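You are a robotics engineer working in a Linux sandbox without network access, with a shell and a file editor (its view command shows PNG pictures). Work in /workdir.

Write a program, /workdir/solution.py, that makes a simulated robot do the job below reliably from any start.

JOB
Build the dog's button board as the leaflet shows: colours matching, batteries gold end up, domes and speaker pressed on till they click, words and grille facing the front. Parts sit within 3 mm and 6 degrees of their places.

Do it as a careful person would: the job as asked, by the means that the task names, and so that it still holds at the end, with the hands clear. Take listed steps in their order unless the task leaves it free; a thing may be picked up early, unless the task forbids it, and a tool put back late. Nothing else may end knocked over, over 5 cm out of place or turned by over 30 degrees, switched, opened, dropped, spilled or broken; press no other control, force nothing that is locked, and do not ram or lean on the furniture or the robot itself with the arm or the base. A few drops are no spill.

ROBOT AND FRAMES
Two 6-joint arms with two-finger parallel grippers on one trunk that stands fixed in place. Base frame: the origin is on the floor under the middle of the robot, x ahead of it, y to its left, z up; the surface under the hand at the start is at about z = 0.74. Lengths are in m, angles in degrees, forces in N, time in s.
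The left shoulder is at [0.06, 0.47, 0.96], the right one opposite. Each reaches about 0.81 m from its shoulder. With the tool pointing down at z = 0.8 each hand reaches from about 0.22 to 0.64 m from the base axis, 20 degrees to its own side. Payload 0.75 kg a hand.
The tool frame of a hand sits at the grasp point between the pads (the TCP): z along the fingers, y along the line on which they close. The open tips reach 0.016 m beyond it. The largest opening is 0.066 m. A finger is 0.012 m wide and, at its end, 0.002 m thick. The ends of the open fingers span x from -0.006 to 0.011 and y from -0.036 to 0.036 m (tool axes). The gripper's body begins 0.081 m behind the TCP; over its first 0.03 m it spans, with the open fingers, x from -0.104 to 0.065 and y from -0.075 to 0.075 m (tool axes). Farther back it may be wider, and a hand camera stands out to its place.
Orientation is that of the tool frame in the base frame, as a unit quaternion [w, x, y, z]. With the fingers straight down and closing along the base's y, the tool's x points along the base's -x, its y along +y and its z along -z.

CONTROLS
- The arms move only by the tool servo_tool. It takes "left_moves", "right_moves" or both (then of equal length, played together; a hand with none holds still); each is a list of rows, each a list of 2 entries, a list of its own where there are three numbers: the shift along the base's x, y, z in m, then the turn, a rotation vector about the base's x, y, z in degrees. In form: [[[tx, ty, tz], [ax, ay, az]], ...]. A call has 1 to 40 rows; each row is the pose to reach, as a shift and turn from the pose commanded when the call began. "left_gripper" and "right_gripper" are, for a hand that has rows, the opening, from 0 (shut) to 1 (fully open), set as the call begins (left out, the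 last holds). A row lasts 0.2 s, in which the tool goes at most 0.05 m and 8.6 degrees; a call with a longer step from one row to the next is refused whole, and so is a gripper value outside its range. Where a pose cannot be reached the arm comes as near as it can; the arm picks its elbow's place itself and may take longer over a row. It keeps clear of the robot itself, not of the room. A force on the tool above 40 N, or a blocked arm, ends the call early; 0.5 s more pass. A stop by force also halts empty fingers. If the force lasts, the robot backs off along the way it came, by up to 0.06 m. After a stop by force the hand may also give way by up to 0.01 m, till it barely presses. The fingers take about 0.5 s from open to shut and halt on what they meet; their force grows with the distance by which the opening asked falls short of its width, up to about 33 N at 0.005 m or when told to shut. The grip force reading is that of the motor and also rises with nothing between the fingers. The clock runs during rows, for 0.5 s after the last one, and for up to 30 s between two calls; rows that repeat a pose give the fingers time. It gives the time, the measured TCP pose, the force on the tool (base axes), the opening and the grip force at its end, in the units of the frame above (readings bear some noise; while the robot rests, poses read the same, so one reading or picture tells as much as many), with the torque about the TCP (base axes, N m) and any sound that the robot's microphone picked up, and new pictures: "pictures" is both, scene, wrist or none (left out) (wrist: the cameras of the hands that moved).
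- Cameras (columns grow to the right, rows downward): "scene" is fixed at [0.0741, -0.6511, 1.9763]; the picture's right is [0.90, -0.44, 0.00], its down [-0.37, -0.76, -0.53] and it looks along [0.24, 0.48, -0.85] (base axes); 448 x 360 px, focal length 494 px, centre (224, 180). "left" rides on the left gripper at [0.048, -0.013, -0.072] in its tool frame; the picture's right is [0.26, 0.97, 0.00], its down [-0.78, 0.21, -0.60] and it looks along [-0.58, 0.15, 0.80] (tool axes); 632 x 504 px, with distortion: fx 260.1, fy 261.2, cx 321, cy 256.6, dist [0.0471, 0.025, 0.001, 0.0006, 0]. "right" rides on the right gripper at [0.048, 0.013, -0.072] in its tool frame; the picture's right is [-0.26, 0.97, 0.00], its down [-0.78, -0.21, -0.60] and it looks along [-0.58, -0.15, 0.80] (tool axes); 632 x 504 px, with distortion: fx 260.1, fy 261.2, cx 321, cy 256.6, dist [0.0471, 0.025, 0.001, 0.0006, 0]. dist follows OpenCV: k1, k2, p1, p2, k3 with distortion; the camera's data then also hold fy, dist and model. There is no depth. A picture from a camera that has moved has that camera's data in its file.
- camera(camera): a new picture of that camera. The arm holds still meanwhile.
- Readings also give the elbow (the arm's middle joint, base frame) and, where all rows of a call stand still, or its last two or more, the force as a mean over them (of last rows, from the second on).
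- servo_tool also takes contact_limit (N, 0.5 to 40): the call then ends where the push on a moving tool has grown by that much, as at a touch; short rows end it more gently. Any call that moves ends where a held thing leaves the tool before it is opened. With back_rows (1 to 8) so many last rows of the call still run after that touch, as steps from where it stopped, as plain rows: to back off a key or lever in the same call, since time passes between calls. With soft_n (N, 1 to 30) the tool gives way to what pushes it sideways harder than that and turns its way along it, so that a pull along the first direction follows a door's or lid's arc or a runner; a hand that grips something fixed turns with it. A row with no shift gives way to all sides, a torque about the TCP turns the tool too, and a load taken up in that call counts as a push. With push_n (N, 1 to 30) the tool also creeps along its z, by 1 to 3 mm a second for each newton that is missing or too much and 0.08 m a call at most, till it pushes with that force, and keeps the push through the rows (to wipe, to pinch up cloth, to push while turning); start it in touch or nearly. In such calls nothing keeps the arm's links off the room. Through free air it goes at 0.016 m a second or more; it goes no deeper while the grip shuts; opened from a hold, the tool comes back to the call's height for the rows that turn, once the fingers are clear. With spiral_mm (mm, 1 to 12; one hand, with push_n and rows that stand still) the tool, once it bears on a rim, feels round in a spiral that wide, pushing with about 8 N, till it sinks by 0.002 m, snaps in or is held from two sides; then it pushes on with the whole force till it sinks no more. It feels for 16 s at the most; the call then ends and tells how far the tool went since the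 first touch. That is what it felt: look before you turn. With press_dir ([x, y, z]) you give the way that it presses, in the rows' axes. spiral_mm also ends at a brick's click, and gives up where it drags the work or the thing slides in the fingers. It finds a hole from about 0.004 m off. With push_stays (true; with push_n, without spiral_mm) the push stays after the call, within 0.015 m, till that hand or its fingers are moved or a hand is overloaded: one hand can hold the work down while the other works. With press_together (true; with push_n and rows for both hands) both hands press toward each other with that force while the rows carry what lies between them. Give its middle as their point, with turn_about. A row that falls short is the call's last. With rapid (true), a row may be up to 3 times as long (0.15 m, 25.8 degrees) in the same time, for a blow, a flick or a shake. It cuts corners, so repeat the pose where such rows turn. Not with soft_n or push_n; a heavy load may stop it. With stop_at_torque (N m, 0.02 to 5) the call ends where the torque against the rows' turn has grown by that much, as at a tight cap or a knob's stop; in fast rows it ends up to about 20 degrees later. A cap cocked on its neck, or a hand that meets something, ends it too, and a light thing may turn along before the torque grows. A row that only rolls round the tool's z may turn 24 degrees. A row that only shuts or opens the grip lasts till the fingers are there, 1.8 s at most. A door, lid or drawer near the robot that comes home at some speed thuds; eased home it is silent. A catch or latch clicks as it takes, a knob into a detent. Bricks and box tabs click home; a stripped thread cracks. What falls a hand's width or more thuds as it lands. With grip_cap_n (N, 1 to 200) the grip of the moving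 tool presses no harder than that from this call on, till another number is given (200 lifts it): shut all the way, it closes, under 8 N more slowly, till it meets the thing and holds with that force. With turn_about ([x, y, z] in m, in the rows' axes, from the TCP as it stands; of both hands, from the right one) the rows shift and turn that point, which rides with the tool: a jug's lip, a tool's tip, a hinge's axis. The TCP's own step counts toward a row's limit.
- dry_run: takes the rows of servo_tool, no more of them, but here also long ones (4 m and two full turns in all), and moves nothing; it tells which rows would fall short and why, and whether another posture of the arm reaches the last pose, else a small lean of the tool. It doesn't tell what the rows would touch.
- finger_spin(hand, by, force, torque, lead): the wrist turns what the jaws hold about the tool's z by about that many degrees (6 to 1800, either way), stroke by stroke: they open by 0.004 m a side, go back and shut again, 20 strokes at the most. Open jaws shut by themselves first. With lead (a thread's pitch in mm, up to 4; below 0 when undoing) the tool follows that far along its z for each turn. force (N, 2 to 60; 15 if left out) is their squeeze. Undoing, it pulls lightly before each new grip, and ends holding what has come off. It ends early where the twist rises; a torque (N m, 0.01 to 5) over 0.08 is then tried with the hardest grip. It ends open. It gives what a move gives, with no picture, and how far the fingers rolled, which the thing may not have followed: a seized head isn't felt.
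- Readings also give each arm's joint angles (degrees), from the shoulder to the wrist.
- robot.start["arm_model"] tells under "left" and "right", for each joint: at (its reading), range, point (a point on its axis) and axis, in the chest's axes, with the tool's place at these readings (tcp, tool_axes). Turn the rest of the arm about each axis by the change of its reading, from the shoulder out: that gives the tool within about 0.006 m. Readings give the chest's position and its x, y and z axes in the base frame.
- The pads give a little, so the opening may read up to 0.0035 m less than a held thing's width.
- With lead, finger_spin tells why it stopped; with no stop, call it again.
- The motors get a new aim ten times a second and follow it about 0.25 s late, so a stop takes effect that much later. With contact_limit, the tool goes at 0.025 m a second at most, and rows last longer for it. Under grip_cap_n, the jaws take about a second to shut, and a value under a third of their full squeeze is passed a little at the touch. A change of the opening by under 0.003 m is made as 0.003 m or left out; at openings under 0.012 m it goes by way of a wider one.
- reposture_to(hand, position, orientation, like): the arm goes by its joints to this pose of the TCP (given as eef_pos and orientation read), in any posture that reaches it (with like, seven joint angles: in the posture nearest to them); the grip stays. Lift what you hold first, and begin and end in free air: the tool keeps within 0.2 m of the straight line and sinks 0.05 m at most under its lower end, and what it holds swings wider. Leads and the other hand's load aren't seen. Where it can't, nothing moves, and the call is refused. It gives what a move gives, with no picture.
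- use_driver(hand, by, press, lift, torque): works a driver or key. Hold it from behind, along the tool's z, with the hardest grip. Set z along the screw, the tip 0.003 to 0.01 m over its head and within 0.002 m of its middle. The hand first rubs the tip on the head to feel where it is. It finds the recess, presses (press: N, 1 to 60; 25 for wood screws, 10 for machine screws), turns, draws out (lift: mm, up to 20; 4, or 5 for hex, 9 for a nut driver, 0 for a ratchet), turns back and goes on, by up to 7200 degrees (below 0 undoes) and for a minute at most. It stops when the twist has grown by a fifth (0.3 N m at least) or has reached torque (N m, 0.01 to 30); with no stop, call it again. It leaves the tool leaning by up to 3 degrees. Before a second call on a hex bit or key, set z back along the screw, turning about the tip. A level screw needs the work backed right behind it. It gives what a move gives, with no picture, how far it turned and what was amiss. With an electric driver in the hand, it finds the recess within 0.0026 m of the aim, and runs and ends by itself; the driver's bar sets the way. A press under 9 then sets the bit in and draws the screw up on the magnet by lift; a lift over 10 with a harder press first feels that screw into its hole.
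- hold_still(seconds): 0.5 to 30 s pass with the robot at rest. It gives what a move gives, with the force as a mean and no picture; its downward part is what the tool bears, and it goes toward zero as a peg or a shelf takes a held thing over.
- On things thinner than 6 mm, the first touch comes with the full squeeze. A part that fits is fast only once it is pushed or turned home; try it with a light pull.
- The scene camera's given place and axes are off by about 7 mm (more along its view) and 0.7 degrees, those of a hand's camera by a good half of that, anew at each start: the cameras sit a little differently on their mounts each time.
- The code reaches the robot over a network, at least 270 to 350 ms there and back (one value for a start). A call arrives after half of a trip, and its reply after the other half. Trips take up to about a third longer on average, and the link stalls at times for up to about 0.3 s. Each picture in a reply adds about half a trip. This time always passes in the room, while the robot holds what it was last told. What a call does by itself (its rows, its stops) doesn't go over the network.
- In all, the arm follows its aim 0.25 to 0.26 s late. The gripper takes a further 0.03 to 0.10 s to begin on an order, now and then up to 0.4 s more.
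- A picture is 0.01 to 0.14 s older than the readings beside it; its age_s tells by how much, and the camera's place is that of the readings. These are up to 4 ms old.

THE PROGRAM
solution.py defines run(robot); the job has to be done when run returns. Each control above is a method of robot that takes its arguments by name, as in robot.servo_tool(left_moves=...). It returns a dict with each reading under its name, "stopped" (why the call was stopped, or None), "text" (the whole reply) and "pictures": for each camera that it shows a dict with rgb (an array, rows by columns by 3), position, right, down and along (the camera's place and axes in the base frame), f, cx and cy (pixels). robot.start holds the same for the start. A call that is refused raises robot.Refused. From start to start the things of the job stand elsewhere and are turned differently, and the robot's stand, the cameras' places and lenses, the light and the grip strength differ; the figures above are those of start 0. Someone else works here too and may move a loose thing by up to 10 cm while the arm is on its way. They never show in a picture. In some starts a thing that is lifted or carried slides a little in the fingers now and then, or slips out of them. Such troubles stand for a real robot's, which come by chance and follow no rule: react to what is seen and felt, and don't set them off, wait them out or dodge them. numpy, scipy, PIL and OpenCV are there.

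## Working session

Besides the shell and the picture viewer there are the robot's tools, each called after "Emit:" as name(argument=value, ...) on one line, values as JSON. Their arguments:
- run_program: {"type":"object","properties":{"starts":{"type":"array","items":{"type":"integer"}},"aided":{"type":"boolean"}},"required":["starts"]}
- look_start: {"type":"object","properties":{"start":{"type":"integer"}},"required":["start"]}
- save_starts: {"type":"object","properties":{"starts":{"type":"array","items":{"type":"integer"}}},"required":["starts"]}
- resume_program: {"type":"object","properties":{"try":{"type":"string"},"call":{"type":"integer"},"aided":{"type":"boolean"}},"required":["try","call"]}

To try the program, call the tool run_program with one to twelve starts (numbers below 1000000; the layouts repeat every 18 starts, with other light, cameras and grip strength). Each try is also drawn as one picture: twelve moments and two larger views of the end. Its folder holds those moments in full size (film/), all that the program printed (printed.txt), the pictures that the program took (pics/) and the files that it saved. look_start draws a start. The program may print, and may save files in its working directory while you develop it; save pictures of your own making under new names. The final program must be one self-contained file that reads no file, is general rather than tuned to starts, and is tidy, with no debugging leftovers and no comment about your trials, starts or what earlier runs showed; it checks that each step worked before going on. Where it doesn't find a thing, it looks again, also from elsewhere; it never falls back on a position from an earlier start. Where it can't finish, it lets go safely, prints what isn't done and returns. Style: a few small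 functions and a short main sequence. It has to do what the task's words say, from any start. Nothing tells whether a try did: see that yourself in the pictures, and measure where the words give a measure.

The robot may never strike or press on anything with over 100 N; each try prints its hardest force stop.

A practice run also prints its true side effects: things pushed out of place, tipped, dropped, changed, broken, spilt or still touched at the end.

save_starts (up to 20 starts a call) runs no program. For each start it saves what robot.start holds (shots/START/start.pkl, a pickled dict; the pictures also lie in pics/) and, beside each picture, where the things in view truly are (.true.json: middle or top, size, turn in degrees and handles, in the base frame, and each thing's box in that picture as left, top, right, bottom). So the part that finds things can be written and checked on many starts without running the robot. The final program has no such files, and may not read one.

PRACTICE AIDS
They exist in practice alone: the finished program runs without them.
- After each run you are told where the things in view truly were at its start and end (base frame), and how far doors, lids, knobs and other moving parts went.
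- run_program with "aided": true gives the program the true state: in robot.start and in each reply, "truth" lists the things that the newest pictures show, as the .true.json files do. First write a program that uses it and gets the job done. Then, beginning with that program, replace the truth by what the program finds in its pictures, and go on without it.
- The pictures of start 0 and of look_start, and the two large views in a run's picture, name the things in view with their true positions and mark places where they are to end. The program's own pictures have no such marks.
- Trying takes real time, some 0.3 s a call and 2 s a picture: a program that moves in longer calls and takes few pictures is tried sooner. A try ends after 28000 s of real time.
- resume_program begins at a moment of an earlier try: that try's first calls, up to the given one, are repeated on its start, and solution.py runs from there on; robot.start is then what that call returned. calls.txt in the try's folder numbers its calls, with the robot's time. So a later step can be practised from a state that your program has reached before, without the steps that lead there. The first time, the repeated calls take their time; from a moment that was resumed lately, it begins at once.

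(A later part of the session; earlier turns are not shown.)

```bash
cd /workdir; cat src/a_geom.py src/b_arm.py src/c_vision.py
```

```text
"""Build the dog's button board: six bases, six batteries, six domes, then the speaker.

Lengths are in mm, angles in degrees, and poses are 4x4 matrices in the robot's base frame.
"""
from collections import Counter
from contextlib import suppress
from copy import copy
from dataclasses import dataclass, replace
from itertools import chain, combinations, product, repeat

import cv2
import numpy as np
from numpy.linalg import inv, norm
from scipy.optimize import least_squares
from scipy.spatial.transform import Rotation


class Trouble(Exception):
    """A step could not be done."""


class Lost(Trouble):
    """A part is not where it should be."""


# ---------------------------------------------------------------- geometry

X, Y, Z = range(3)


def shift(x=0.0, y=0.0, z=0.0):
    offset = np.stack(np.broadcast_arrays(x, y, z), -1)
    pose = np.tile(np.eye(4), offset.shape[:-1] + (1, 1))
    pose[..., :3, 3] = offset
    return pose


def turn(axis, degrees):
    angle = np.radians(degrees)
    i, j = (axis + 1) % 3, (axis + 2) % 3
    pose = np.tile(np.eye(4), np.shape(angle) + (1, 1))
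    pose[..., i, i] = pose[..., j, j] = np.cos(angle)
    pose[..., j, i], pose[..., i, j] = np.sin(angle), -np.sin(angle)
    return pose


def nudge(v):
    """The pose made of a shift v[:3] and a rotation vector v[3:]."""
    pose = np.eye(4)
    pose[:3, :3], pose[:3, 3] = cv2.Rodrigues(np.radians(v[3:]))[0], v[:3]
    return pose


def gap(start, end):
    """Shift and rotation vector, in base axes, that take one pose to another."""
    rotation = Rotation.from_matrix(end[:3, :3] @ start[:3, :3].T)
    return np.r_[end[:3, 3] - start[:3, 3], rotation.as_rotvec(degrees=True)]


def moved(pose, v):
    """The pose shifted by v[:3] and turned about its own origin by v[3:], in base axes."""
    return shift(*pose[:3, 3]) @ nudge(v) @ shift(*-pose[:3, 3]) @ pose


def apply(pose, points):
    return points @ np.swapaxes(pose[..., :3, :3], -1, -2) + pose[..., None, :3, 3]


def bearing(v):
    return np.degrees(np.arctan2(v[..., 1], v[..., 0]))


def wrap(degrees):
    return (degrees + 180) % 360 - 180


def downward(azimuth, tilt, roll=0.0):
    """Fingers down, their tips leaning by tilt towards the azimuth."""
    return turn(Z, azimuth) @ turn(Y, -tilt) @ turn(X, roll) @ turn(Y, 180)


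def rings(*radius_height):
    a = np.linspace(0, 2 * np.pi, 48, endpoint=False)
    return np.vstack([np.c_[r * np.cos(a), r * np.sin(a), np.full(48, z)] for r, z in radius_height])


def block(xs, ys, zs, step):
    axes = [np.linspace(a, b, 1 + int(np.ceil(abs(b - a) / step))) for a, b in (xs, ys, zs)]
    return np.array(list(product(*axes)))


def solve(misses, spread):
    """The correction, expected within spread, that best explains misses of about 1 and outliers."""
    spread = np.asarray(spread, float)
    free = np.diag(spread)[:, spread > 0]

    def cost(u):
        miss = misses(free @ u)
        return np.r_[np.sign(miss) * np.sqrt(np.log1p(miss ** 2)), u]

    return free @ least_squares(cost, np.zeros(free.shape[1]), method="lm", ftol=1e-4).x


# ---------------------------------------------------------------- the arms

UPPER_ARM, FOREARM, HAND, REACH = (60.0, 0.0, 300.0), 300.0, 199.7, 598.5
LOWEST, HIGHEST = np.array([[-173, -102, 22, -173, 4, -173], [173, 70, 173, 173, 124, 173]])
SPARE = np.array([3, 1.2, 10, 8, 8, 13])            # what a planned pose leaves of a joint's range
PLAY = np.array([0.12, 1.0, 0.3, 0.1, 0.15, 0.1])   # a joint rests this far short of its command
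SAG = 0.0025                                        # the shoulder sinks this much per mm of reach
STIFFNESS = np.array([43, 265, 227, 30, 100, 10])   # N m per radian
OPEN, HOVER = 66.0, 45.0


class Arm:
    """One arm. Its joint angles q are as read; `errors` turns them into true poses."""

    def __init__(self, robot, side):
        self.robot, self.side = robot, side
        self.shoulder = np.array([60.0, 470.0 if side == "left" else -470.0, 960.0])
        self.errors = np.zeros(18)      # six each for the joints, the camera's mount and the stand
        self.clicks = 0
        self.failed = []                # the tool's poses at the grips that came to nothing
        self.read(robot.start)
        self.command, self.leads = self.forward(self.q), np.zeros(6)

    def forward(self, q):
        q = np.moveaxis(q, -1, 0)
        return (shift(*self.shoulder) @ turn(Z, q[0]) @ turn(Y, q[1]) @ shift(*UPPER_ARM)
                @ turn(Y, q[2]) @ shift(z=FOREARM) @ turn(Z, q[3]) @ turn(Y, q[4])
                @ turn(Z, q[5]) @ shift(z=HAND))

    def inverse(self, pose):
        wrist = pose[..., :3, 3] - HAND * pose[..., :3, 2] - self.shoulder
        upper, crank = norm(UPPER_ARM), np.arctan2(UPPER_ARM[0], UPPER_ARM[2])
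        cosine = ((wrist ** 2).sum(-1) - upper ** 2 - FOREARM ** 2) / (2 * upper * FOREARM)
        bend = np.arccos(np.clip(cosine, -1, 1))
        lean = np.arctan2(norm(wrist[..., :2], axis=-1), wrist[..., 2]) - crank
        lean = lean - np.arctan2(FOREARM * np.sin(bend), upper + FOREARM * np.cos(bend))
        waist, shoulder, elbow = bearing(wrist), np.degrees(lean), np.degrees(bend + crank)
        m = turn(Y, -shoulder - elbow) @ turn(Z, -waist) @ pose
        return np.stack([waist, shoulder, elbow, bearing(m[..., :2, 2]),
                         np.degrees(np.arccos(np.clip(m[..., 2, 2], -1, 1))),
                         bearing(m[..., 2, :2] * [-1, 1])], -1)

    def joints(self, pose, spare=0):
        """Joint readings at which the tool truly has this pose; NaN where it is out of reach."""
        q = self.inverse(inv(self.stand(self.errors)) @ pose) - self.errors[:6]
        return np.where(((q > LOWEST + spare) & (q < HIGHEST - spare)).all(-1, keepdims=True), q, np.nan)

    def reach(self, pose):
        q = self.joints(pose)
        if np.isnan(q).any():
            raise Trouble("a place is out of reach")
        return q

    def stand(self, errors):
        return moved(shift(*self.shoulder), errors[12:]) @ shift(*-self.shoulder)

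    def tool(self, q=None, errors=None):
        """The tool's true pose, by default as it is now."""
        errors = self.errors if errors is None else errors
        return self.stand(errors) @ self.forward((self.q if q is None else q) + errors[:6])

    def heading(self, point):
        return bearing(point[..., :2] - self.shoulder[:2])

    def wrist(self, pose):
        """The wrist's x, y and z from the shoulder."""
        return np.moveaxis(pose[..., :3, 3] - HAND * pose[..., :3, 2] - self.shoulder - self.errors[12:15], -1, 0)

    def raised(self, pose, height, back=0.0):
        """The pose higher up, drawn towards the shoulder by back and as far as the reach demands."""
        x, y, z = self.wrist(pose)
        reach = np.maximum(norm([x, y, z], axis=0), REACH)
        limit = np.sqrt(np.maximum(reach ** 2 - (z + height) ** 2, 0))
        inward = np.minimum(np.hypot(x, y) - back, limit) / np.hypot(x, y) - 1
        return shift(x * inward, y * inward, height) @ pose

    def over(self, pose, height):
        """The pose higher up, on a slope along which neither shoulder nor elbow has to turn back."""
        (x, y, z), forearm = self.wrist(pose), np.radians(self.inverse(pose)[1:3].sum())
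        slope = np.clip(0.6 * z / np.hypot(x, y) + 0.4 / np.tan(forearm), -0.2, 0.2)
        return self.raised(pose, height, slope * max(height, 0))

    def read(self, reply):
        side = self.side
        pose = shift(*1000 * np.array(reply[side + "_eef_pos"]))
        pose[:3, :3] = Rotation.from_quat(np.roll(reply[side + "_orientation"], -1)).as_matrix()
        self.q, self.reply = self.inverse(pose), reply
        self.opening = 1000 * reply[side + "_opening"]
        self.force = np.array(reply[side + "_force"])
        self.clicks += any(sound in str(reply.get("heard")) for sound in ("snap", "click"))

    def call(self, control, **arguments):
        try:
            self.read(getattr(self.robot, control)(**arguments))
        except self.robot.Refused as reason:
            raise Trouble(f"a move was refused: {reason}") from reason

    def send(self, poses, opening=None, **options):
        """Command these poses in turn. Returns why the call was stopped, or None."""
        rows = []
        for pose in poses:
            last = rows[-1] if rows else self.command
            step = gap(last, pose)
            count = 1 + int(max(norm(step[:3]) / 46, norm(step[3:]) / 8))
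            rows += [moved(last, step * (k + 1) / count) for k in range(count)]
        if opening is not None:
            options[self.side + "_gripper"] = min(opening / OPEN, 1.0)
        for first in range(0, len(rows), 40):
            batch = rows[first:first + 40]
            steps = [gap(self.command, pose) for pose in batch]
            options[self.side + "_moves"] = [[list(s[:3] / 1000), list(s[3:])] for s in steps]
            self.call("servo_tool", **options)
            if stopped := self.reply["stopped"]:
                self.relax()
                return stopped
            self.command = batch[-1]
        return None

    def aim(self, q, last=None):
        """The command that brings the joints to q, coming from last, in spite of their sag and play."""
        if last is not None:
            self.leads = np.clip(self.leads + (q - last) / 0.15, -1, 1)
        sag = SAG * norm(self.forward(q)[:2, 3] - self.shoulder[:2]) * np.eye(6)[1]
        return self.forward(q + PLAY * self.leads - sag)

    def path(self, start, end, step=30.0):
        """Poses from start to end, with the wrist on a straight line."""
        ends = []
        for pose in (start, end):
            wrist = pose[:3, 3] - HAND * pose[:3, 2]
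            upright = turn(Z, -self.heading(wrist)) @ pose @ turn(Y, 180)
            angles = Rotation.from_matrix(upright[:3, :3]).as_euler("ZYX", degrees=True)
            ends.append(np.r_[wrist, angles[0] + self.heading(wrist), -angles[1], angles[2]])
        change = ends[1] - ends[0]
        count = 1 + int(max(norm(gap(start, end)[:3]), 5 * norm(change[3:])) / step)
        v = np.linspace(ends[0], ends[1], count + 1)[1:].T
        return shift(*v[:3]) @ downward(*v[3:]) @ shift(z=HAND)

    def move(self, *stops, step=30.0, **options):
        """Go through true tool poses."""
        self.reach(stops[-1])
        path = self.joints(np.concatenate([self.path(a, b, step) for a, b in zip((self.tool(),) + stops, stops)]))
        path = path[~np.isnan(path[:, 0])]
        stopped = self.send(map(self.aim, path, [self.q, *path]), **options)
        if stopped or norm((self.tool() - stops[-1])[:3, 3]) > 30:
            self.relax()
            raise Trouble(stopped or "an arm was held back")

    def step(self, command):
        """Go a short way by the joints. That is steadier than the servo, and makes the command known."""
        quaternion = np.roll(Rotation.from_matrix(command[:3, :3]).as_quat(), 1)
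        self.call("reposture_to", hand=self.side, position=list(command[:3, 3] / 1000),
                  orientation=list(quaternion), like=list(self.reply[self.side + "_joint angles"]))
        self.command = command

    def relax(self):
        """Stop pressing on anything."""
        self.step(self.aim(self.q))

    def creep(self, poses):
        for pose in poses:
            self.step(self.aim(self.reach(pose), self.q))

    def descend(self, goal, depth=0.0):
        """Step down the slope to a pose, then straight on by depth. Returns False if blocked.

        The wrist, which has little play, makes up for the sideways miss of each step.
        """
        if self.q[1] > self.reach(self.over(goal, 30))[1] + 0.3:        # the shoulder is too low to begin
            self.creep([self.over(goal, 42)])
        self.leads = np.clip((self.reach(goal) - self.reach(self.over(goal, 4))) / 0.06, -1, 1)
        level = (self.tool() - goal)[Z, 3]
        height, trim = min(level - 2, 30), np.zeros(3)
        for gain in chain([0.5, 0.7], repeat(0.45)):
            height -= np.clip(level + depth, 2.5, 4)
            wrist = self.over(goal, height) @ shift(z=-HAND)
            swing = np.degrees(np.cross([0, 0, 1], trim) / (HAND * goal[Z, Z]))
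            self.step(self.aim(self.reach(moved(wrist, np.r_[0, 0, 0, swing]) @ shift(z=HAND))))
            level = (self.tool() - goal)[Z, 3]
            if level < 1 - depth or level > height + 7:
                return level < 1 - depth
            trim += gain * (level > 0) * (self.over(goal, level) - self.tool())[:3, 3]

    def slide(self, x, y):
        """Shift the tool a little on its level, while the shoulder and the elbow rest."""
        light = np.eye(6)[[0, 3, 4, 5]]
        effects = np.transpose([gap(self.tool(), self.tool(self.q + joint)) for joint in light])
        weights = np.array([1, 1, 1, 0.3, 0.3, 3])
        change = np.linalg.lstsq(effects * weights[:, None], [x, y, 0, 0, 0, 0], rcond=None)[0] @ light
        self.step(self.forward(self.inverse(self.command) + change + PLAY * np.sign(change) * light.sum(0)))

    def push(self, forces):
        """Bear straight down with each force in turn until something clicks or gives way, then ease off."""
        start, clicks, floor = self.q, self.clicks, self.tool()[Z, 3] - 7
        levers = (self.forward(start + np.eye(6) / 100) - self.forward(start))[:, Z, 3] * 100
        bend = -np.degrees(np.degrees(levers / 1000) / STIFFNESS)       # of the joints, per newton
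        for newtons in forces:
            stopped = self.send([self.aim(start + newtons * bend, self.q)] * 3)
            if stopped or self.clicks > clicks or self.tool()[Z, 3] < floor:
                break
        self.relax()

    def feel(self):
        """Go straight down till the tool bears on something, then ease off."""
        self.send([self.command] * 10, push_n=10, press_dir=[0, 0, -1])
        self.relax()

    def rest(self, rows=1, **options):
        """Stand still, with the command drawn back into the joints' play so that they don't creep."""
        q = self.inverse(self.command) - PLAY * self.leads * 0.6
        self.leads = self.leads * 0.4
        return self.send([self.forward(q)] * rows, **options)


# ---------------------------------------------------------------- pictures

HUES = {"red": (357, 13), "orange": (23, 12), "yellow": (59, 21), "green": (135, 35),
        "blue": (214, 19), "purple": (269, 30), "gold": (37, 14)}       # middle, half width
COLOURS = list(HUES)[:6]
VIVID, PALE = 0.3, 0.12     # the least saturation of a colour, and of one that glare washes out
WHITE = 1.35        # lighter than the table
NEAR = 110.0        # closer than this, a part's rounded edges are wider than a pixel
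CELL = 2.0
GRID = np.stack(np.meshgrid(np.arange(100, 940, CELL), np.arange(-660, 760, CELL), indexing="ij"), -1)


def fingers(opening):
    """Points of the two fingers in the tool frame."""
    sections = [(16, -3, 8, 3), (8, -6, 11, 5), (0, -9, 13, 8), (-10, -13, 16, 13),
                (-20, -18, 19, 18), (-32, -24, 22, 24), (-45, -30, 25, 28), (-60, -30, 25, 42)]
    finger = np.vstack([block((back, front), (opening / 2, opening / 2 + thick), (z, z), 14)
                        for z, back, front, thick in sections])
    return finger, finger * [1, -1, 1]


def tint(rgb, colour):
    """How strongly pixels show a colour."""
    if colour == "white":
        return rgb.min(-1)
    hue, saturation, value = np.moveaxis(cv2.cvtColor(rgb, cv2.COLOR_RGB2HSV), -1, 0)
    middle, width = HUES[colour]
    return saturation * value * np.clip((width + 2 - abs(wrap(hue - middle))) / 4, 0, 1)


class Shot:
    """A picture from a hand camera, scaled so that the grey of the room reads 1."""

    def __init__(self, arm):
        arm.rest(4, pictures="wrist")
        picture = arm.reply["pictures"][arm.side]
        read = shift(*1000 * np.array(picture["position"]))
        read[:3, :3] = np.array([picture["right"], picture["down"], picture["along"]]).T
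        self.arm, self.q, self.mount = arm, arm.q, inv(arm.forward(arm.q)) @ read
        self.focal = np.array([picture["f"], picture["fy"]])
        self.centre = np.array([picture["cx"], picture["cy"]])
        self.distortion = np.array(picture["dist"], float)
        self.rgb = picture["rgb"].astype(np.float32)
        self.opening = arm.opening
        self.locate()
        pixels = self.rgb[::3, ::3] + 1
        self.rgb /= np.median(pixels / pixels[..., 1:2], axis=(0, 1))      # the colour cast, roughly
        pixels = self.rgb[self.clear > 0][::7]
        self.rgb /= np.median(pixels[np.ptp(pixels, axis=1) < 0.2 * pixels.max(1)], axis=0)

    def locate(self):
        """Set the camera's pose, and mark the pixels that are clear of the fingers."""
        self.pose, self.patches = self.placed(self.arm.errors), {}
        self.clear = np.zeros(self.rgb.shape[:2], np.uint8)
        self.clear[4:-4, 4:-4] = 1
        for finger in fingers(self.opening + 2):
            self.blank(self.clear, apply(self.arm.tool(self.q), finger))

    def placed(self, errors):
        """The camera's true pose, given the arm's errors."""
        return self.arm.tool(self.q, errors) @ moved(self.mount, errors[6:12])

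    def project(self, points, pose=None):
        pose = self.pose if pose is None else pose
        local = (points - pose[:3, 3]) @ pose[:3, :3]
        xy = local[..., :2] / np.maximum(local[..., 2:], 1.0)
        k1, k2, p1, p2, _ = self.distortion
        r2 = np.minimum((xy ** 2).sum(-1, keepdims=True), 4.0)
        near = np.clip(xy, -2, 2)
        return self.centre + self.focal * (
            xy * (1 + k1 * r2 + k2 * r2 ** 2) + 2 * near * (near @ [[p2], [p1]]) + r2 * [p2, p1])

    def rays(self, pixels):
        matrix = np.diag([*self.focal, 1.0])
        matrix[:2, 2] = self.centre
        xy = cv2.undistortPoints(np.reshape(pixels, (-1, 1, 2)).astype(float), matrix, self.distortion)
        return np.c_[xy[:, 0], np.ones(len(xy))] @ self.pose[:3, :3].T

    def ground(self, pixels, z):
        """Where the pixels' rays meet the level z."""
        rays, eye = self.rays(pixels), self.pose[:3, 3]
        return eye + rays * (z - eye[2]) / np.minimum(rays[:, 2:], -1e-3)

    def sample(self, pixels, image=None):
        pixels = pixels.astype(np.float32)
        return cv2.remap(self.rgb if image is None else image, pixels[..., 0], pixels[..., 1],
                         cv2.INTER_LINEAR)

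    def blank(self, mask, points):
        """Clear the silhouette of a convex body in a mask."""
        ahead = points[(points - self.pose[:3, 3]) @ self.pose[:3, 2] > 5]
        if len(ahead):
            cv2.fillConvexPoly(mask, cv2.convexHull(self.project(ahead).astype(np.int32)), 0)

    def without(self, points):
        """The same picture with a convex body left out."""
        shot = copy(self)
        shot.clear = self.clear.copy()
        self.blank(shot.clear, points)
        return shot

    def sees(self, points):
        return self.sample(self.project(points)[None], self.clear)[0] > 0

    def blobs(self, colour, z, strength=VIVID):
        """Middle, width and length, on the level z, of each patch of a colour or hole in it."""
        if (colour, strength) not in self.patches:
            mask = self.clear * (tint(self.rgb, colour) > strength * self.rgb.max(-1) + 0.06)
            self.patches[colour, strength] = cv2.findContours(mask, cv2.RETR_LIST, cv2.CHAIN_APPROX_SIMPLE)[0]
        for contour in self.patches[colour, strength]:
            if cv2.contourArea(contour) > 20:
                middle, size, _ = cv2.minAreaRect(self.ground(contour, z)[:, :2].astype(np.float32))
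                yield np.array([*middle, z]), min(size), max(size)

    def outline(self, points):
        """Points spaced round the silhouette of a convex body, and their outward normals."""
        pixels = self.project(points)
        hull = cv2.convexHull(pixels.astype(np.float32), returnPoints=False)[:, 0]
        hull = np.r_[hull, hull[0]]
        length = np.r_[0, np.cumsum(norm(np.diff(pixels[hull], axis=0), axis=1))]
        along = np.linspace(0, length[-1], 56, endpoint=False)
        here, ahead = (np.column_stack([np.interp(along + d, length, c) for c in points[hull].T])
                       for d in (0.1, 0.6))
        tangents = self.project(ahead) - self.project(here)
        return here, tangents[:, ::-1] * [1, -1] / (norm(tangents, axis=1, keepdims=True) + 1e-9)

    def edges(self, points, normals, colour, reach):
        """Look along the normals for where a colour ends, in longer steps at points close by.

        Returns the points, their normals in steps per pixel, the edges' pixels, and which were found.
        """
        steps = np.arange(-reach - 2, reach + 2.1, 0.5)
        zoom = np.maximum(NEAR / norm(points - self.pose[:3, 3], axis=1, keepdims=True), 1)
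        pixels, normals = self.project(points), normals * zoom
        lines = pixels[:, None] + steps[:, None] * normals[:, None]
        sideways = normals[:, None, ::-1] * [1, -1]

        def strip(middle):
            return tint(sum(self.sample(lines + (middle + k) * sideways) for k in (-1, 0, 1)) / 3, colour)

        level = np.max([strip(k) for k in (-4, -2, 0, 2, 4)], 0) if colour == "white" else strip(0)
        drop = level[:, 2:-6] - level[:, 6:-2]
        ends = level[:, 8:] < 0.5 * level[:, :-8]
        if colour == "white":       # its faces may be lighter or darker than what is next to them
            drop, ends = abs(drop), np.maximum(level[:, 8:], level[:, :-8]) > 0.7
        best = np.clip((drop * ends).argmax(1), 1, drop.shape[1] - 2)
        before, peak, after = (drop[np.arange(len(best)), best + k] for k in (-1, 0, 1))
        offset = steps[4 + best] + 0.25 * (after - before) / np.maximum(2 * peak - before - after, 1e-6)
        found = (peak > 0.05) & (peak >= before) & (peak >= after) & ends[np.arange(len(best)), best]
        return points, normals / zoom ** 2, pixels + offset[:, None] * normals, found


def level_cells(z):
    return np.dstack([GRID, np.full(GRID.shape[:2], z)])


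def average(shots, images, points):
    """For each point, the mean of the images at its pixels; NaN where no picture shows it."""
    count = points.size // 3
    rows, total = np.resize(points, (count // 1000 + 1, 1000, 3)), np.zeros((count, 2))
    for shot, image in zip(shots, images):
        image = np.dstack([image * shot.clear, shot.clear]).astype(np.float32)
        total += shot.sample(shot.project(rows), image).reshape(-1, 2)[:count]
    return (total[:, 0] / np.where(total[:, 1] > 0.5, total[:, 1], np.nan)).reshape(points.shape[:-1])
```

```bash
cd /workdir; cat src/d_board.py src/e_things.py
```

```text
# ---------------------------------------------------------------- the board

TABLE, BOARD_TOP, SOCKET_FLOOR = 740.0, 758.0, 751.0
SOCKETS = np.array([[x, y, SOCKET_FLOOR - TABLE] for x in (18.0, -60.0) for y in (78.0, 0.0, -78.0)])
DISC = rings((22.1, 0))
BOARD = block((-105, 105), (-125, 125), (0, BOARD_TOP - TABLE), 125)
LEAFLET = apply(turn(Y, 32), block((0, 0), (-200, 200), (0, 290), 20))


def discs(shot):
    """Colour and middle of each patch that is sized like a socket's disc and has a dark rim."""
    found = []
    for colour in COLOURS:
        for middle, narrow, wide in shot.blobs(colour, SOCKET_FLOOR):
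            rim = shot.sample(shot.project(middle + rings((33, 7)))[None])[0]
            if 32 < narrow and wide < 54 and np.mean(rim.max(1) < 0.75) > 0.8:
                found.append((colour, middle))
    return found


def spot_board(shot):
    """The board's pose and its sockets' colours, if the picture shows all six."""
    found = discs(shot)
    middles = np.array([middle for _, middle in found])
    for right, left in product(middles, repeat=2):
        yaw = wrap(bearing(left - right) - 90)
        if abs(norm(left - right) - 156) > 20 or abs(yaw) > 45:
            continue
        board = shift(*(left + right) / 2) @ turn(Z, yaw) @ shift(*-SOCKETS[1])
        distance = norm(apply(board, SOCKETS)[:, None] - middles, axis=2)
        colours = [found[k][0] for k in distance.argmin(1)]
        if distance.min(1).max() < 16 and len(set(colours)) == 6:
            return board, dict(zip(colours, SOCKETS))
    return None


def disc_pixel(shot, colour, middle):
    """The exact pixel of a disc's middle, or None if too little of its edge shows."""
    for reach in (5, 2):
        points, normals, pixels, found = shot.edges(*shot.outline(middle + DISC), colour, reach)
        sight = shot.pose[:3, 3] - points
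        at_rim = points + sight * (BOARD_TOP - SOCKET_FLOOR) / sight[:, 2:] - middle
        found &= (norm(at_rim[:, :2], axis=1) < 26.5) & shot.sees(points)
        if found.sum() < 34:
            return None
        middle = middle + solve(
            lambda v: ((shot.project(points + v) - pixels) * normals).sum(1)[found] / 0.4, [5, 5, 0])
    return shot.project(middle)


# ---------------------------------------------------------------- the parts

# Each part has its origin in the middle of its foot, z up its axis and x towards its back.
SOLIDS = {"base": rings((27, 0), (27, 16), (22.3, 21)),
          "battery": rings((7.75, 0), (7.75, 27)),
          "dome": rings((27, 0), (27, 18), (23, 22)),
          "speaker": block((-14, 14), (-45, 45), (0, 46), 14)}
BASE_BODY, COLLAR = rings((26.85, 0.5), (26.85, 15.5)), rings((22.3, 16), (22.3, 20.5))
GOLD_CAP, NUB = rings((7.6, 18), (7.6, 26)), rings((3.0, 27))
TIP_FACE = np.array([[8, 0, 16], [-1.6, 0, 16], [-4.2, 0, 0], [13, 0, 0]])      # a finger's end, from inside
RADIUS = {"base": 25, "battery": 8, "dome": 25, "speaker": 17}
UPRIGHT, LYING, ON_END = np.eye(4), turn(Y, -90), turn(X, 90)
SPEAKER_TOPS = [(UPRIGHT, 46, (28, 90)), (LYING, 28, (46, 90)), (ON_END, 90, (28, 46))]
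WORDS = dict(zip(COLOURS, ("WALK", "TREAT", "PLAY", "YARD", "WATER", "BED")))


@dataclass(eq=False)
class Thing:
    kind: str
    colour: str
    pose: np.ndarray
    known: bool = False         # its word or grille has been seen
    fitted: bool = False        # it is home in its place on the board

    def __str__(self):
        return f"{self.colour} {self.kind}"

    @property
    def solid(self):
        return apply(self.pose, SOLIDS[self.kind])

    @property
    def middle(self):
        return apply(self.pose, SOLIDS[self.kind][:, 2].max() * np.array([0, 0, 0.5]))[0]

    @property
    def upright(self):
        return self.pose[2, 2] > 0.9

    @property
    def perched(self):
        return self.solid[:, 2].min() > SOCKET_FLOOR - 2

    @property
    def freedom(self):
        """How far a guess at its pose may be off; a battery may stand on the tray."""
        standing = self.kind != "speaker" and self.upright
        height, lean = (5, 6) if self.perched else (3 * (standing and self.kind == "battery"), 0)
        return np.array([6, 6, height, lean, lean, 10 * (not standing)])

    def overlaps(self, other):
        near = norm((self.middle - other.middle)[:2]) < sum(RADIUS[t.kind] for t in (self, other)) - 1
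        return near and (self.kind == other.kind or not (self.perched and other.fitted))

    def traces(self, shot, pose):
        """The edges that it should show at a pose: points, normals, and the colour that ends there."""
        eye = apply(inv(pose), shot.pose[:3, 3])[0]
        if self.kind == "dome":
            points, normals = shot.outline(apply(pose, SOLIDS["dome"]))
            own = apply(inv(pose), points)[:, 2] > (2 if self.fitted else -1)
            yield points[own], normals[own], self.colour
        elif self.kind == "base":
            body = np.maximum(BASE_BODY, [-99, -99, BOARD_TOP - SOCKET_FLOOR]) if self.fitted else BASE_BODY
            (outer, out), (inner, into) = shot.outline(apply(pose, body)), shot.outline(apply(pose, COLLAR))
            between = shot.project(outer)[:, None] - shot.project(inner)
            beyond, within = (between * into).sum(2).max(1) > 2.5, (between * out[:, None]).sum(2).min(0) > 2.5
            yield outer[beyond], out[beyond], self.colour
            yield inner[within], -into[within], self.colour
        elif self.kind == "battery":
            points, normals = shot.outline(apply(pose, GOLD_CAP))
            own = apply(inv(pose), points)
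            shown = (own[:, 2] > 19) | (own[:, :2] @ eye[:2] > -norm(eye))
            yield points[shown], normals[shown], "gold"
            from_above = eye[2] > 0.5 * norm(eye)
            if from_above:
                points, normals = shot.outline(apply(pose, NUB))
                yield points[::2], -normals[::2], "gold"
            if not self.fitted and (self.perched or not from_above):
                points, normals = shot.outline(apply(pose, SOLIDS["battery"]))
                bare = apply(inv(pose), points)[:, 2] < 16
                yield points[bare], normals[bare], "white"
        else:
            box = SOLIDS["speaker"]
            sides = np.clip(eye, box.min(0), box.max(0))
            faces = [box[box[:, axis] == sides[axis]] for axis in np.flatnonzero(abs(eye - sides) > 0.2 * norm(eye))]
            for body in [box] if self.fitted else faces:
                points, normals = shot.outline(apply(pose, body))
                high = points[:, 2] > BOARD_TOP + 3
                yield points[high], normals[high], "white"


def fit(thing, shots, spread, reach=6):
    """Move a thing's pose onto the edges in the pictures. Returns the share of them met in each."""
    start, shares = thing.pose, []
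    for reach in (reach, 3, 2):
        seen, pose = [], thing.pose
        for shot in shots:
            parts = [shot.edges(*trace, reach) for trace in thing.traces(shot, pose) if len(trace[0])]
            if not parts:
                continue
            points, normals, pixels, found = map(np.concatenate, zip(*parts))
            visible = shot.sees(points)
            if visible.sum() > min(len(points) / 2, 40):
                keep = found & visible
                seen.append((shot, apply(inv(pose), points[keep]), normals[keep], pixels[keep], visible.sum()))
        if sum(len(entry[1]) for entry in seen) < max(12, 0.3 * sum(entry[-1] for entry in seen)):
            return np.zeros(len(seen))

        def misses(pose):
            return [((shot.project(apply(pose, points)) - pixels) * normals).sum(1)
                    for shot, points, normals, pixels, _ in seen]

        thing.pose = moved(start, solve(lambda v: np.concatenate(misses(moved(start, v))) / (reach / 3), spread))
        shares = [(abs(miss) < 1.2).sum() / entry[-1] for miss, entry in zip(misses(thing.pose), seen)]
    return np.array(shares)


def nearest(shots, thing):
    """The closest pictures that have a thing's place in view."""
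    showing = [shot for shot in shots if shot.sees(thing.middle[None])[0]]
    return sorted(showing, key=lambda shot: norm(shot.pose[:3, 3] - thing.middle))[:9]


def colours_at(shots, points):
    """The colours of a set of points in each picture that shows them all."""
    return [shot.sample(shot.project(points)[None])[0] for shot in shots if shot.sees(points).all()]


def lying_battery(shots, cap):
    """Guesses at a battery that lies with its gold end here, the brightest body first."""
    guesses = [shift(*cap) @ turn(Z, yaw) @ LYING @ shift(z=-22) for yaw in range(0, 360, 20)]
    body = block((7, 7), (-3, 3), (3, 15), 3)
    whiteness = [np.sum([np.percentile(seen.min(1), 20) for seen in colours_at(shots, apply(pose, body))])
                 for pose in guesses]
    return [Thing("battery", "gold", guesses[k]) for k in np.argsort(whiteness)[:-4:-1]]


def resting(kind, way, x, y, yaw=0.0):
    """The pose of a part that rests on the table in this way, with its middle over x, y."""
    points = apply(way, SOLIDS[kind])
    return shift(x, y, TABLE) @ turn(Z, yaw) @ shift(*-points[:, :2].mean(0), -points[:, 2].min()) @ way


def speaker_guesses(shots, floor):
    """Speakers that have their top where most of the pictures show a white patch of that size."""
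    lights = [np.clip((tint(shot.rgb, "white") - WHITE) / 0.4 + 0.3, 0, 1) for shot in shots]
    for way, height, size in SPEAKER_TOPS:
        white = average(shots, lights, level_cells(floor + height))
        for share in (0.9, 0.7, 0.45):
            for contour in cv2.findContours(np.uint8(white > share), cv2.RETR_LIST, cv2.CHAIN_APPROX_SIMPLE)[0]:
                middle, (a, b), angle = cv2.minAreaRect(np.float32(GRID[contour[:, 0, 1], contour[:, 0, 0]]))
                if abs(np.sort([a, b]) - size - 2).max() < 8:
                    pose = resting("speaker", way, *middle, angle + 90 * (a > b))
                    yield Thing("speaker", "white", shift(z=floor - TABLE) @ pose)


def guesses(shots, floor):
    """Parts resting at the level of floor that the patches of colour in the pictures might be."""
    yield from speaker_guesses(shots, floor)
    for strength, shot, colour in product((VIVID, PALE), shots, COLOURS):
        for middle, narrow, wide in shot.blobs(colour, floor + 11, strength):
            if 36 < narrow < 66 and 46 < wide < 85:
                yield from (Thing(kind, colour, shift(*middle[:2], floor)) for kind in ("dome", "base"))
    for shot in shots:
        for middle, narrow, wide in shot.blobs("gold", floor + 25):
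            if 5 < narrow < 20 and wide < 26:
                yield Thing("battery", "gold", shift(*middle[:2], floor))
    for shot in shots:
        for middle, narrow, wide in shot.blobs("gold", floor + 9):
            if 5 < narrow < 18 and 11 < wide < 24:
                yield from lying_battery(shots, middle - [0, 0, 1.3])


def top_matches(thing, shots):
    """Whether the top is as it should be: a dome's has its colour, a base's has not."""
    tops = colours_at(shots, apply(thing.pose, rings((17, 21))))
    coloured = [np.mean(tint(top[None], thing.colour) > PALE * top.max(1) + 0.03) > 0.6 for top in tops]
    return thing.kind not in ("base", "dome") or (4 * sum(coloured) > len(tops)) == (thing.kind == "dome")


def wanted(thing, things):
    """Whether a thing could be one of the kit's parts that are not yet among the things."""
    alike = sum(str(other) == str(thing) for other in things)
    return alike < (6 if thing.kind == "battery" else 1) and not any(map(thing.overlaps, things))


def detect(shots, candidates, known):
    """The known things, and those of the candidates that at least two pictures agree on."""
    found, sure = [], list(known)
    for thing in candidates:
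        if wanted(thing, known) and not any(map(thing.overlaps, sure)):
            near = nearest(shots, thing)
            shares = fit(thing, near, thing.freedom)
            good = shares > 0.55
            if good.sum() >= 2 and max(good.mean(), shares.mean()) >= 0.5 and top_matches(thing, near):
                found.append((shares.sum() / (len(shares) + 1), thing))
                sure += [thing] * bool(found[-1][0] > 0.62)
    things = list(known)
    for _, thing in sorted(found, key=lambda entry: -entry[0]):
        things += [thing] * wanted(thing, things)
    return things


def lettering(word):
    """A rough picture of a word, cut to its letters."""
    ink = cv2.putText(np.zeros((100, 400), np.uint8), word, (20, 75), cv2.FONT_HERSHEY_SIMPLEX, 2, 255, 9)
    x, y, width, height = cv2.boundingRect(ink)
    return ink[y:y + height, x:x + width].astype(np.float32)


def read_word(dome, shots):
    """Turn a dome's pose to suit the word on its top. Returns whether that could be read."""
    face = block((22, -22), (22, -22), (22, 22), 0.4)
    inside, inks = norm(face[:, :2], axis=1) < 21.5, []
    for shot in shots:
        eye = apply(inv(dome.pose), shot.pose[:3, 3])[0] - [0, 0, 22]
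        if eye[2] > 0.35 * norm(eye) and shot.sees(apply(dome.pose, rings((19, 22)))).all():
            rgb = shot.sample(shot.project(apply(dome.pose, face))[None])[0]
            inks.append(norm(rgb - np.median(rgb[inside], axis=0), axis=1) * inside * eye[2] / (eye @ eye))
    if not inks:
        return False
    ink = np.sum(inks, axis=0).reshape(111, 111).astype(np.float32)
    ink = np.clip(3 * ink / np.percentile(ink, 97) - 1, 0, 1)

    def turned(angle):
        return cv2.warpAffine(ink, cv2.getRotationMatrix2D((55, 55), -float(angle), 1), ink.shape)

    angle = max(np.arange(-90, 90, 0.5), key=lambda a: (np.diff(turned(a).sum(1)) ** 2).sum())
    level = turned(angle)
    rows = level.sum(1) > 0.25 * level.sum(1).max()
    word = level[rows][:, slice(*np.flatnonzero(level[rows].sum(0) > 2)[[0, -1]])]
    pattern = cv2.resize(lettering(WORDS[dome.colour]), word.shape[::-1], interpolation=cv2.INTER_AREA)
    ahead, reverse = (np.corrcoef(cv2.GaussianBlur(w, (0, 0), 1.5).ravel(), pattern.ravel())[0, 1]
                      for w in (word, word[::-1, ::-1].copy()))
    if max(ahead, reverse) < 0.3:
        return False
    dome.pose = dome.pose @ turn(Z, angle + 180 * (reverse > ahead))
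    return True


def read_grille(speaker, shots):
    """Turn the speaker's pose to suit the grille, high on its front. Returns whether that was seen."""
    flips = shift(z=23) @ np.array([UPRIGHT, turn(X, 180), turn(Y, 180), turn(Z, 180)]) @ shift(z=-23)
    face = block((-14, -14), (-32, 32), (6, 40), 0.5)
    for shot, pose in product(shots, speaker.pose @ flips):
        eye = apply(inv(pose), shot.pose[:3, 3])[0] - [-14, 0, 23]
        if -eye[0] > 0.3 * norm(eye) and shot.sees(apply(pose, face)).mean() > 0.9:
            light = shot.sample(shot.project(apply(pose, face))[None])[0].mean(1).reshape(129, 69)
            ripple = abs(light / cv2.blur(light, (1, 19)) - 1)
            low, middle, high = (np.median(ripple[:, k:k + 14].mean(1)) for k in (0, 27, 54))
            if min(middle, high) > max(0.03, 2 * low):
                speaker.pose = pose
                return True
    return False


def landmarks(shot, board, things, window):
    """Numbers and pixels of the sockets' discs, then of the things, that a picture shows well."""
    for colour, middle in discs(shot):
        if norm(middle - apply(board.pose, board.sockets[colour])[0]) < window:
            pixel = disc_pixel(shot, colour, middle)
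            if pixel is not None:
                yield list(board.sockets).index(colour), pixel
    for number, thing in enumerate(things, len(SOCKETS)):
        thing = replace(thing)
        if shot.sees(thing.solid).all() and fit(thing, [shot], (6, 6, 0, 0, 0, 0)).sum() > 0.85:
            yield number, shot.project(thing.middle)


@dataclass
class Fingertips:
    pose: np.ndarray

    def traces(self, shot, pose):
        for side in (-1, 1):
            points, normals = shot.outline(apply(pose, TIP_FACE + [0, side * shot.opening / 2, 0]))
            own = apply(inv(pose), points)
            end = (own[:, Z] > 3) & (own[:, X] < 6) & (norm((own - TIP_FACE[1])[:, [X, Z]], axis=1) > 2)
            yield points[end], normals[end], "white"


def lens_shift(arm, shots):
    """How far a hand's camera sits from its given place, by the fingertips in the mean of its pictures."""
    shots = [shot for shot in shots if shot.arm is arm]
    mean = copy(shots[-1])
    mean.rgb = sum(np.minimum(shot.rgb.max(-1), 1.3) for shot in shots)[..., None].repeat(3, -1) / len(shots)
    mean.clear, tool = np.ones_like(mean.clear), arm.tool(mean.q)
    tips = Fingertips(tool)
    found = fit(tips, [mean], (4, 4, 4, 0, 0, 0), 12).sum() > 0.7
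    return arm.errors[6:9] - found * (inv(tool) @ tips.pose)[:3, 3]


def calibrate(arms, shots, board, things, window, by_fingers=False):
    """Find the arms' errors and the board's pose that make all the pictures agree."""
    seen = [(shot, list(landmarks(shot, board, things, window))) for shot in shots]
    seen = [(shot, *map(np.array, zip(*marks))) for shot, marks in seen if marks]
    middles = np.reshape([thing.middle for thing in things], (-1, 3))

    expected = np.zeros((2, 18))
    if by_fingers:
        expected[:, 6:9] = [lens_shift(arm, shots) for arm in arms]

    def misses(v):
        errors = dict(zip(arms, expected + v[6:42].reshape(2, 18)))
        points = np.vstack([apply(moved(board.pose, v[:6]), SOCKETS), middles + v[42:].reshape(-1, 3)])
        return np.concatenate([shot.project(points[numbers], shot.placed(errors[shot.arm])) - pixels
                               for shot, numbers, pixels in seen]).ravel() * 12 / window

    joints, stand = [0.7, 0.5, 0.4, 2.5, 2, 3], [2, 2, 2, 0.3, 0.3, 0]
    mount = 3 * [0.25 if by_fingers else 4] + 3 * [0.3]
    v = solve(misses, [20, 20, 0.3, 0, 0, 5] + 2 * (joints + mount + stand) + len(things) * [10, 10, 0])
    board.pose = moved(board.pose, v[:6])
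    arms[0].errors, arms[1].errors = expected + v[6:42].reshape(2, 18)
    for shot in shots:
        shot.locate()
```

```bash
cd /workdir; cat src/f_plan.py src/g_moves.py
```

```text
# ---------------------------------------------------------------- room to move

MARGINS = (0, 2, 5, 9, 14)
TRAY = np.ones((round(30 / CELL), round(242 / CELL)))
PALM = np.vstack([block((-35, 20), (-75, 75), (-73, -97), 15), block((38, 65), (-26, 26), (-70, -95), 14),
                  block((-104, -60), (-22, 22), (-88, -135), 15), block((-38, 38), (-38, 38), (-100, -230), 26)])


def hand(opening):
    return np.vstack([*fingers(opening), PALM])


def raise_to(heights, points):
    """Enter a convex body into a height map."""
    hull = cv2.convexHull(np.round((points[:, 1::-1] - GRID[0, 0, ::-1]) / CELL).astype(np.int32))
    inside = cv2.fillConvexPoly(np.zeros(heights.shape, np.uint8), hull, 1) > 0
    heights[inside] = np.maximum(heights[inside], points[:, 2].max())


def fixtures(leaflet):
    """Heights of the table, the robot's stand and the leaflet that leans behind the board."""
    local = (GRID - leaflet[:2, 3]) @ leaflet[:2, :2]
    heights = TABLE + np.clip(1.6 * (local[..., 0] + 5), 0, 330) * (abs(local[..., 1]) < 212)
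    heights[GRID[..., 0] < 178] = 836
    heights[np.hypot(GRID[..., 0] - 60, abs(GRID[..., 1]) - 470) < 110] = 1000
    return heights


def find_leaflet(shots, board):
    """The pose of the leaflet's foot, from its white edge behind the board."""
    xs, ys = np.arange(104, 220), np.arange(-300, 301, 4)
    points = apply(board, np.array(list(product(xs, ys, [0]))))
    light = average(shots, [tint(shot.rgb, "white") for shot in shots], points).reshape(len(xs), -1)
    edge = light[4:] > 1.15 * light[:-4]
    fronts = xs[2 + (edge & (light[4:] > 1.1)).argmax(0)]
    left, right = (np.median(fronts[abs(ys - y) < 70]) for y in (100, -100))
    foot = np.interp(ys, (-300, 300), (2 * right - left, 2 * left - right))
    along = (edge & (abs(xs[2:-2, None] - foot) < 6)).any(0)
    cover = np.convolve(along, np.ones(103), "same")
    if cover.max() < 60:
        raise Trouble("the leaflet was not found")
    middle = np.median(ys[cover == cover.max()])
    return board @ shift((left + right) / 2, middle) @ turn(Z, np.degrees((right - left) / 200))


def tray_cells(shown):
    """All the cells that the battery tray may cover, given those in which it shows."""
    cover = cv2.boxFilter(np.float32(shown), -1, TRAY.shape[::-1], borderType=cv2.BORDER_CONSTANT)
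    return cv2.dilate(np.uint8(cover > 0.98 * cover.max()), TRAY) > 0


def find_clutter(shots, board, leaflet, things):
    """Where the table is bare, and the heights of what stands on it besides the parts."""
    greys, colours = [], []
    for shot in shots:
        light, coloured = shot.rgb.max(-1), np.ptp(shot.rgb, axis=-1) > 0.27 * shot.rgb.max(-1)
        odd, coloured = np.uint8(coloured | (light < 0.6) | (light > WHITE)), np.uint8(coloured)
        for thing, mask in product(things, (odd, coloured)):
            shot.blank(mask, 1.15 * (thing.solid - thing.middle) + thing.middle)
        shot.blank(coloured, apply(board, BOARD))
        greys.append(1 - odd)
        colours.append(coloured)
    cells, heights = level_cells(TABLE), fixtures(leaflet)
    raise_to(heights, apply(board, BOARD))
    grey = average(shots, greys, cells)
    bare = cv2.medianBlur(np.uint8(grey > 0.4), 5) > 0
    from_board = GRID - board[:2, 3]
    rows = (bare * (abs(from_board[..., Y]) < 300)).sum(1) * CELL
    edge = GRID[(rows < 120) & (from_board[:, 0, X] < -150), 0, X].max(initial=0)       # the table's front
    table = (GRID[..., X] > edge + 16) & (heights == TABLE)
    bare &= ~tray_cells(~bare & table & (from_board[..., X] < -100) & (abs(from_board[..., Y]) < 250))
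    solid = ~bare & table
    clutter = TABLE + solid * np.where(np.isnan(grey), 120, 7)
    for height in range(12, 130, 12):
        solid[solid] = average(shots, colours, cells[solid] + [0, 0, height]) > 0.7
        body = cv2.morphologyEx(np.uint8(solid), cv2.MORPH_OPEN, None)
        clutter = np.maximum(clutter, cv2.dilate(body, None, iterations=height // 30) * (TABLE + height + 12))
    patches = cv2.connectedComponents(np.uint8(bare & (GRID[..., X] > edge + 4) & (heights == TABLE)), None, 4)[1]
    beside = patches[(norm(from_board, axis=-1) < 250) & (patches > 0)]
    return np.isin(patches, beside), clutter


class Terrain:
    """A height map that tells how much room the hand has."""

    def __init__(self, heights):
        self.heights = heights
        sizes = [1 + 2 * round(margin / CELL) for margin in MARGINS]
        self.levels = [cv2.dilate(np.float32(heights), cv2.getStructuringElement(cv2.MORPH_ELLIPSE, (s, s))).ravel()
                       for s in sizes]

    def room(self, poses, points, headroom=np.inf):
        """The widest margin that points of the tool keep at each pose; -1 where they touch."""
        world = apply(poses.astype(np.float32), points.astype(np.float32))
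        i, j = (np.clip(((world[..., k] - GRID[0, 0, k]) / CELL + 0.5).astype(int), 0, GRID.shape[k] - 1)
                for k in (X, Y))
        cells, room = i * GRID.shape[1] + j, np.full(poses.shape[:-2], -1.0)
        for margin, level in zip(MARGINS, self.levels):
            room[(world[..., 2] > level[cells] + np.minimum(margin, headroom)).all(-1)] = margin
        return room


def route(arm, terrain, end, points):
    """The lowest clear way to a pose: up, across above any part that may have been moved, and down."""
    start = arm.tool()
    halfway = arm.path(start, end, 10)
    halfway = halfway[len(halfway) // 2]
    for margin in (14, 5):
        for height, back in sorted(product((0, 15, 30, 50, 75, 105, 140, 190), (0, 70, 150)), key=sum):
            level = min(start[2, 3], end[2, 3]) + height
            stops = [arm.raised(pose, max(level - pose[2, 3], 0), b)
                     for pose, b in ((start, 0), (halfway, back), (end, 0))]
            way = np.concatenate([arm.path(*stops[:2], 12), arm.path(*stops[1:], 12)])
            smooth = abs(np.diff(arm.joints(way), axis=0)).max() < 30
            above = apply(way, points)[..., Z].min() > TABLE + 36 + margin
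            if smooth and above and terrain.room(way, points).min() >= margin:
                return stops + [end]
    raise Trouble("there is no clear way to a place")


def lookout(arm, terrain, target, distance, azimuth, tilt, ray):
    """A clear pose, near the one asked for, whose camera has the target at `ray` degrees from the fingers."""
    options = np.array(list(product((1, 1.2, 1.45), range(-60, 61, 15), range(-10, 41, 5), (0, 15, 28))))
    scale, more_swing, more_tilt, more_ray = options.T
    sight = turn(Y, -np.minimum(ray + more_ray, 40))[:, :3, 2] * (distance * scale)[:, None]
    poses = (shift(*target) @ downward(azimuth + more_swing, tilt + more_tilt)
             @ shift(*(np.array([-48, 0, 72]) - sight).T))
    cost = 60 * (scale - 1) + abs(more_swing) / 2 + abs(more_tilt) + more_ray / 2
    reachable = ~np.isnan(arm.joints(poses, SPARE)[:, 0])
    poses, cost = poses[reachable], cost[reachable]
    clear = terrain.room(poses, hand(OPEN)) >= 14
    if not clear.any():
        raise Trouble("there is no place to look from")
    return poses[clear][cost[clear].argmin()]


# ---------------------------------------------------------------- choosing grips

PAD = shift(-2.5, 0, -13)       # the tool, from the middle of the fingertips
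GRIP_HEIGHTS = {"base": 12.5, "battery": 17.0, "dome": 10.0}
ENTRY = {"base": 7.0, "battery": 17.0, "dome": 5.0, "speaker": 7.0}     # how far a part goes in
LEANS = np.array([8, 8, 11, 11])        # the speaker goes in leaning, more so where its slot is far off
WAYS = {"base": [UPRIGHT], "dome": [UPRIGHT], "battery": [UPRIGHT, LYING],
        "speaker": [UPRIGHT, ON_END, inv(ON_END)]}


@dataclass
class Move:
    arm: Arm
    grip: np.ndarray        # the tool's pose in the part's frame
    width: float
    target: np.ndarray      # the part's pose where it is let go
    final: bool
    cost: float

    @property
    def tool(self):
        return self.target @ self.grip


def grips(kind):
    """Poses of the tool in a part's frame, and the part's width between the fingers."""
    if kind != "speaker":
        ways = [(tilt, 0) for tilt in (range(-150, 151, 5) if kind == "battery" else range(-45, 56, 5))]
        ways += product((45, 50, 55), (7, 13) * (kind != "battery"))    # short of the middle, for far parts
        azimuth, tilt, short = np.array([(azimuth, *way) for azimuth in range(0, 360, 10) for way in ways]).T
        higher = abs(tilt) / 18 * (kind == "base")      # so that a tilted fingertip clears the board
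        poses = turn(Z, azimuth) @ shift(-short, 0, GRIP_HEIGHTS[kind] + higher) @ downward(0, tilt) @ PAD
        return poses, np.full(len(poses), np.ptp(SOLIDS[kind][:, 0]))
    offset, azimuth, tilt = np.array(list(product((-30, -15, 0, 15, 30), (90, -90), range(-180, 180, 10)))).T
    across_faces = shift(0, offset, 27) @ downward(azimuth, tilt) @ PAD
    across_height = shift(0, offset, 23) @ turn(Y, 90) @ downward(azimuth, tilt) @ PAD
    return np.concatenate([across_faces, across_height]), np.repeat([28.0, 46.0], len(offset))


def jaws(width):
    """How far to open for a part of this width."""
    return min(width + 14, OPEN)


def effort(arm, terrain, tools, width):
    """How awkward each pose of the tool is for an arm; inf where it is out of reach or touches."""
    q, costs = arm.joints(tools, SPARE), np.full(len(tools), np.inf)
    reachable = np.flatnonzero(~np.isnan(q[:, 0]))
    above = arm.joints(arm.raised(tools[reachable], HOVER + 10), SPARE / 2)
    reachable = reachable[abs(above - q[reachable]).max(1) < 30]
    for k in np.array_split(reachable, 1 + len(reachable) // 2000):
        palm = terrain.room(tools[k], PALM)
        k, palm = k[palm >= 5], palm[palm >= 5]
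        tips = terrain.room(tools[k], np.vstack(fingers(jaws(width))), headroom=0.5)
        stretch = np.maximum(48 - q[k, 2], 0) / 10 + np.maximum(q[k, 1] - 65.5, 0)
        lean = 3 * (1 + tools[k, 2, 2])
        cramp = np.where(tips >= 2, 8 / (palm + 3) + 6 / (tips + 3), np.inf)
        doubt = sum(3 * (norm((tools[k] - tool) * [50, 50, 50, 1], axis=(1, 2)) < 25) for tool in arm.failed)
        costs[k] = stretch + lean + cramp + doubt + abs(q[k, 5]) / 300
    return costs


def efforts(arms, terrain, kind, places, poses, widths):
    """The effort for each place of a part, each arm and each grip."""
    costs = np.full((len(places), len(arms), len(poses)), np.inf, np.float32)
    roll = 0.42 if kind == "speaker" else 0.32
    for first, width in product(range(0, len(places), 72), set(widths)):
        upwards = np.einsum("pi,gij->pgj", places[first:first + 72, 2, :3], poses[:, :3, :3])
        p, g = np.nonzero((upwards[..., Z] < -0.45) & (abs(upwards[..., Y]) < roll) & (widths == width))
        tools = places[first + p] @ poses[g]
        keys = (tools.reshape(-1, 16) @ np.sqrt(np.arange(2, 18))).round(6)
        _, distinct, same = np.unique(keys, return_index=True, return_inverse=True)
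        for a, arm in enumerate(arms):
            costs[first + p, a, g] = effort(arm, terrain, tools[distinct], width)[same]
    pads = (poses @ inv(PAD))[:, :3, 3]
    costs += norm(pads[:, :2], axis=1) / (100 if kind == "speaker" else 4) + (pads[:, Z].max() - pads[:, Z]) / 20
    return costs


def free_spots(bare, heights, size, arms):
    """Places with room for a part: many between the arms, and a few nearer to each."""
    room = CELL * cv2.distanceTransform(np.uint8(bare & (heights <= TABLE)), cv2.DIST_L2, 5)
    reach = np.array([norm(GRID - arm.shoulder[:2], axis=-1) for arm in arms])
    spots = []
    for distance in [reach.max(0)] * 14 + [abs(reach[0] - 480), abs(reach[1] - 480)] * 3:
        merit = np.where(room > size + 4, 2 * np.minimum(room, size + 14) - distance, -np.inf)
        if merit.max() > -np.inf:
            spots.append(GRID.reshape(-1, 2)[merit.argmax()])
            room[norm(GRID - spots[-1], axis=-1) < 22] = 0
    return spots


def rests(bench, thing, terrain):
    """Poses in which a part could be set down on the table to be gripped anew."""
    size, step = (48, 20) if thing.kind == "speaker" else (RADIUS[thing.kind] + 2, 10)
    ways = WAYS[thing.kind][:1 if thing.upright else None]
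    spots = free_spots(bench.bare, terrain.heights, size, bench.arms)
    return np.array([resting(thing.kind, way, *spot, yaw)
                     for way, spot, yaw in product(ways, spots, range(0, 360, step))])


def first_grips(bench, thing, terrain, holding):
    """A part's grips, their widths, and the effort for each arm to take it by them now."""
    poses, widths = grips(thing.kind)
    if holding:
        costs = np.full((len(bench.arms), len(poses) + 1), np.inf, np.float32)
        costs[bench.arms.index(holding.arm), -1] = 0
        return np.r_[poses, [holding.grip]], np.r_[widths, holding.width], costs
    return poses, widths, efforts(bench.arms, terrain, thing.kind, thing.pose[None], poses, widths)[0]


def corner_first(seat):
    """Poses of the speaker with one front corner lowest, and a little inside the slot's corner."""
    side = np.resize([1, -1], len(LEANS))
    return seat @ shift(-12, 43 * side) @ turn(Y, -LEANS) @ turn(X, -3 * side) @ shift(14, -45 * side)


def plan(bench, thing, holding=None):
    """The next move on a part's cheapest way to a seat, by way of the table if need be."""
    terrain, seats, leans = bench.terrain(thing), bench.board.seats(thing), np.zeros(1)
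    if thing.kind == "speaker":
        seats, leans = corner_first(seats), LEANS - LEANS[0]
    poses, widths, taking = first_grips(bench, thing, terrain, holding)
    direct = efforts(bench.arms, terrain, thing.kind, shift(z=ENTRY[thing.kind] / 2) @ seats, poses, widths)
    direct += leans[:, None, None] / 3
    places, total = seats, taking + direct + (np.inf if thing.kind == "speaker" and not thing.known else 0)
    if total.min() > 8 and len(stops := rests(bench, thing, terrain)):
        staging, onward = efforts(bench.arms, terrain, thing.kind, stops, poses, widths), direct.min(0)
        middles = apply(stops, SOLIDS[thing.kind].mean(0, keepdims=True))[:, None]
        detour = 3 + sum(3 * (norm((middles - used)[..., :2], axis=-1) < 15) for used in bench.stops)
        for _ in range(3):
            via = staging + np.float32(detour) + (staging + onward).min((1, 2), keepdims=True)
            onward = np.minimum(onward, via.min(0))
        places, total = np.concatenate([seats, stops]), np.concatenate([np.float32(total), taking + via])
    p, a, g = np.unravel_index(total.argmin(), total.shape)
    return Move(bench.arms[a], poses[g], widths[g], places[p], p < len(seats), total[p, a, g])
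```

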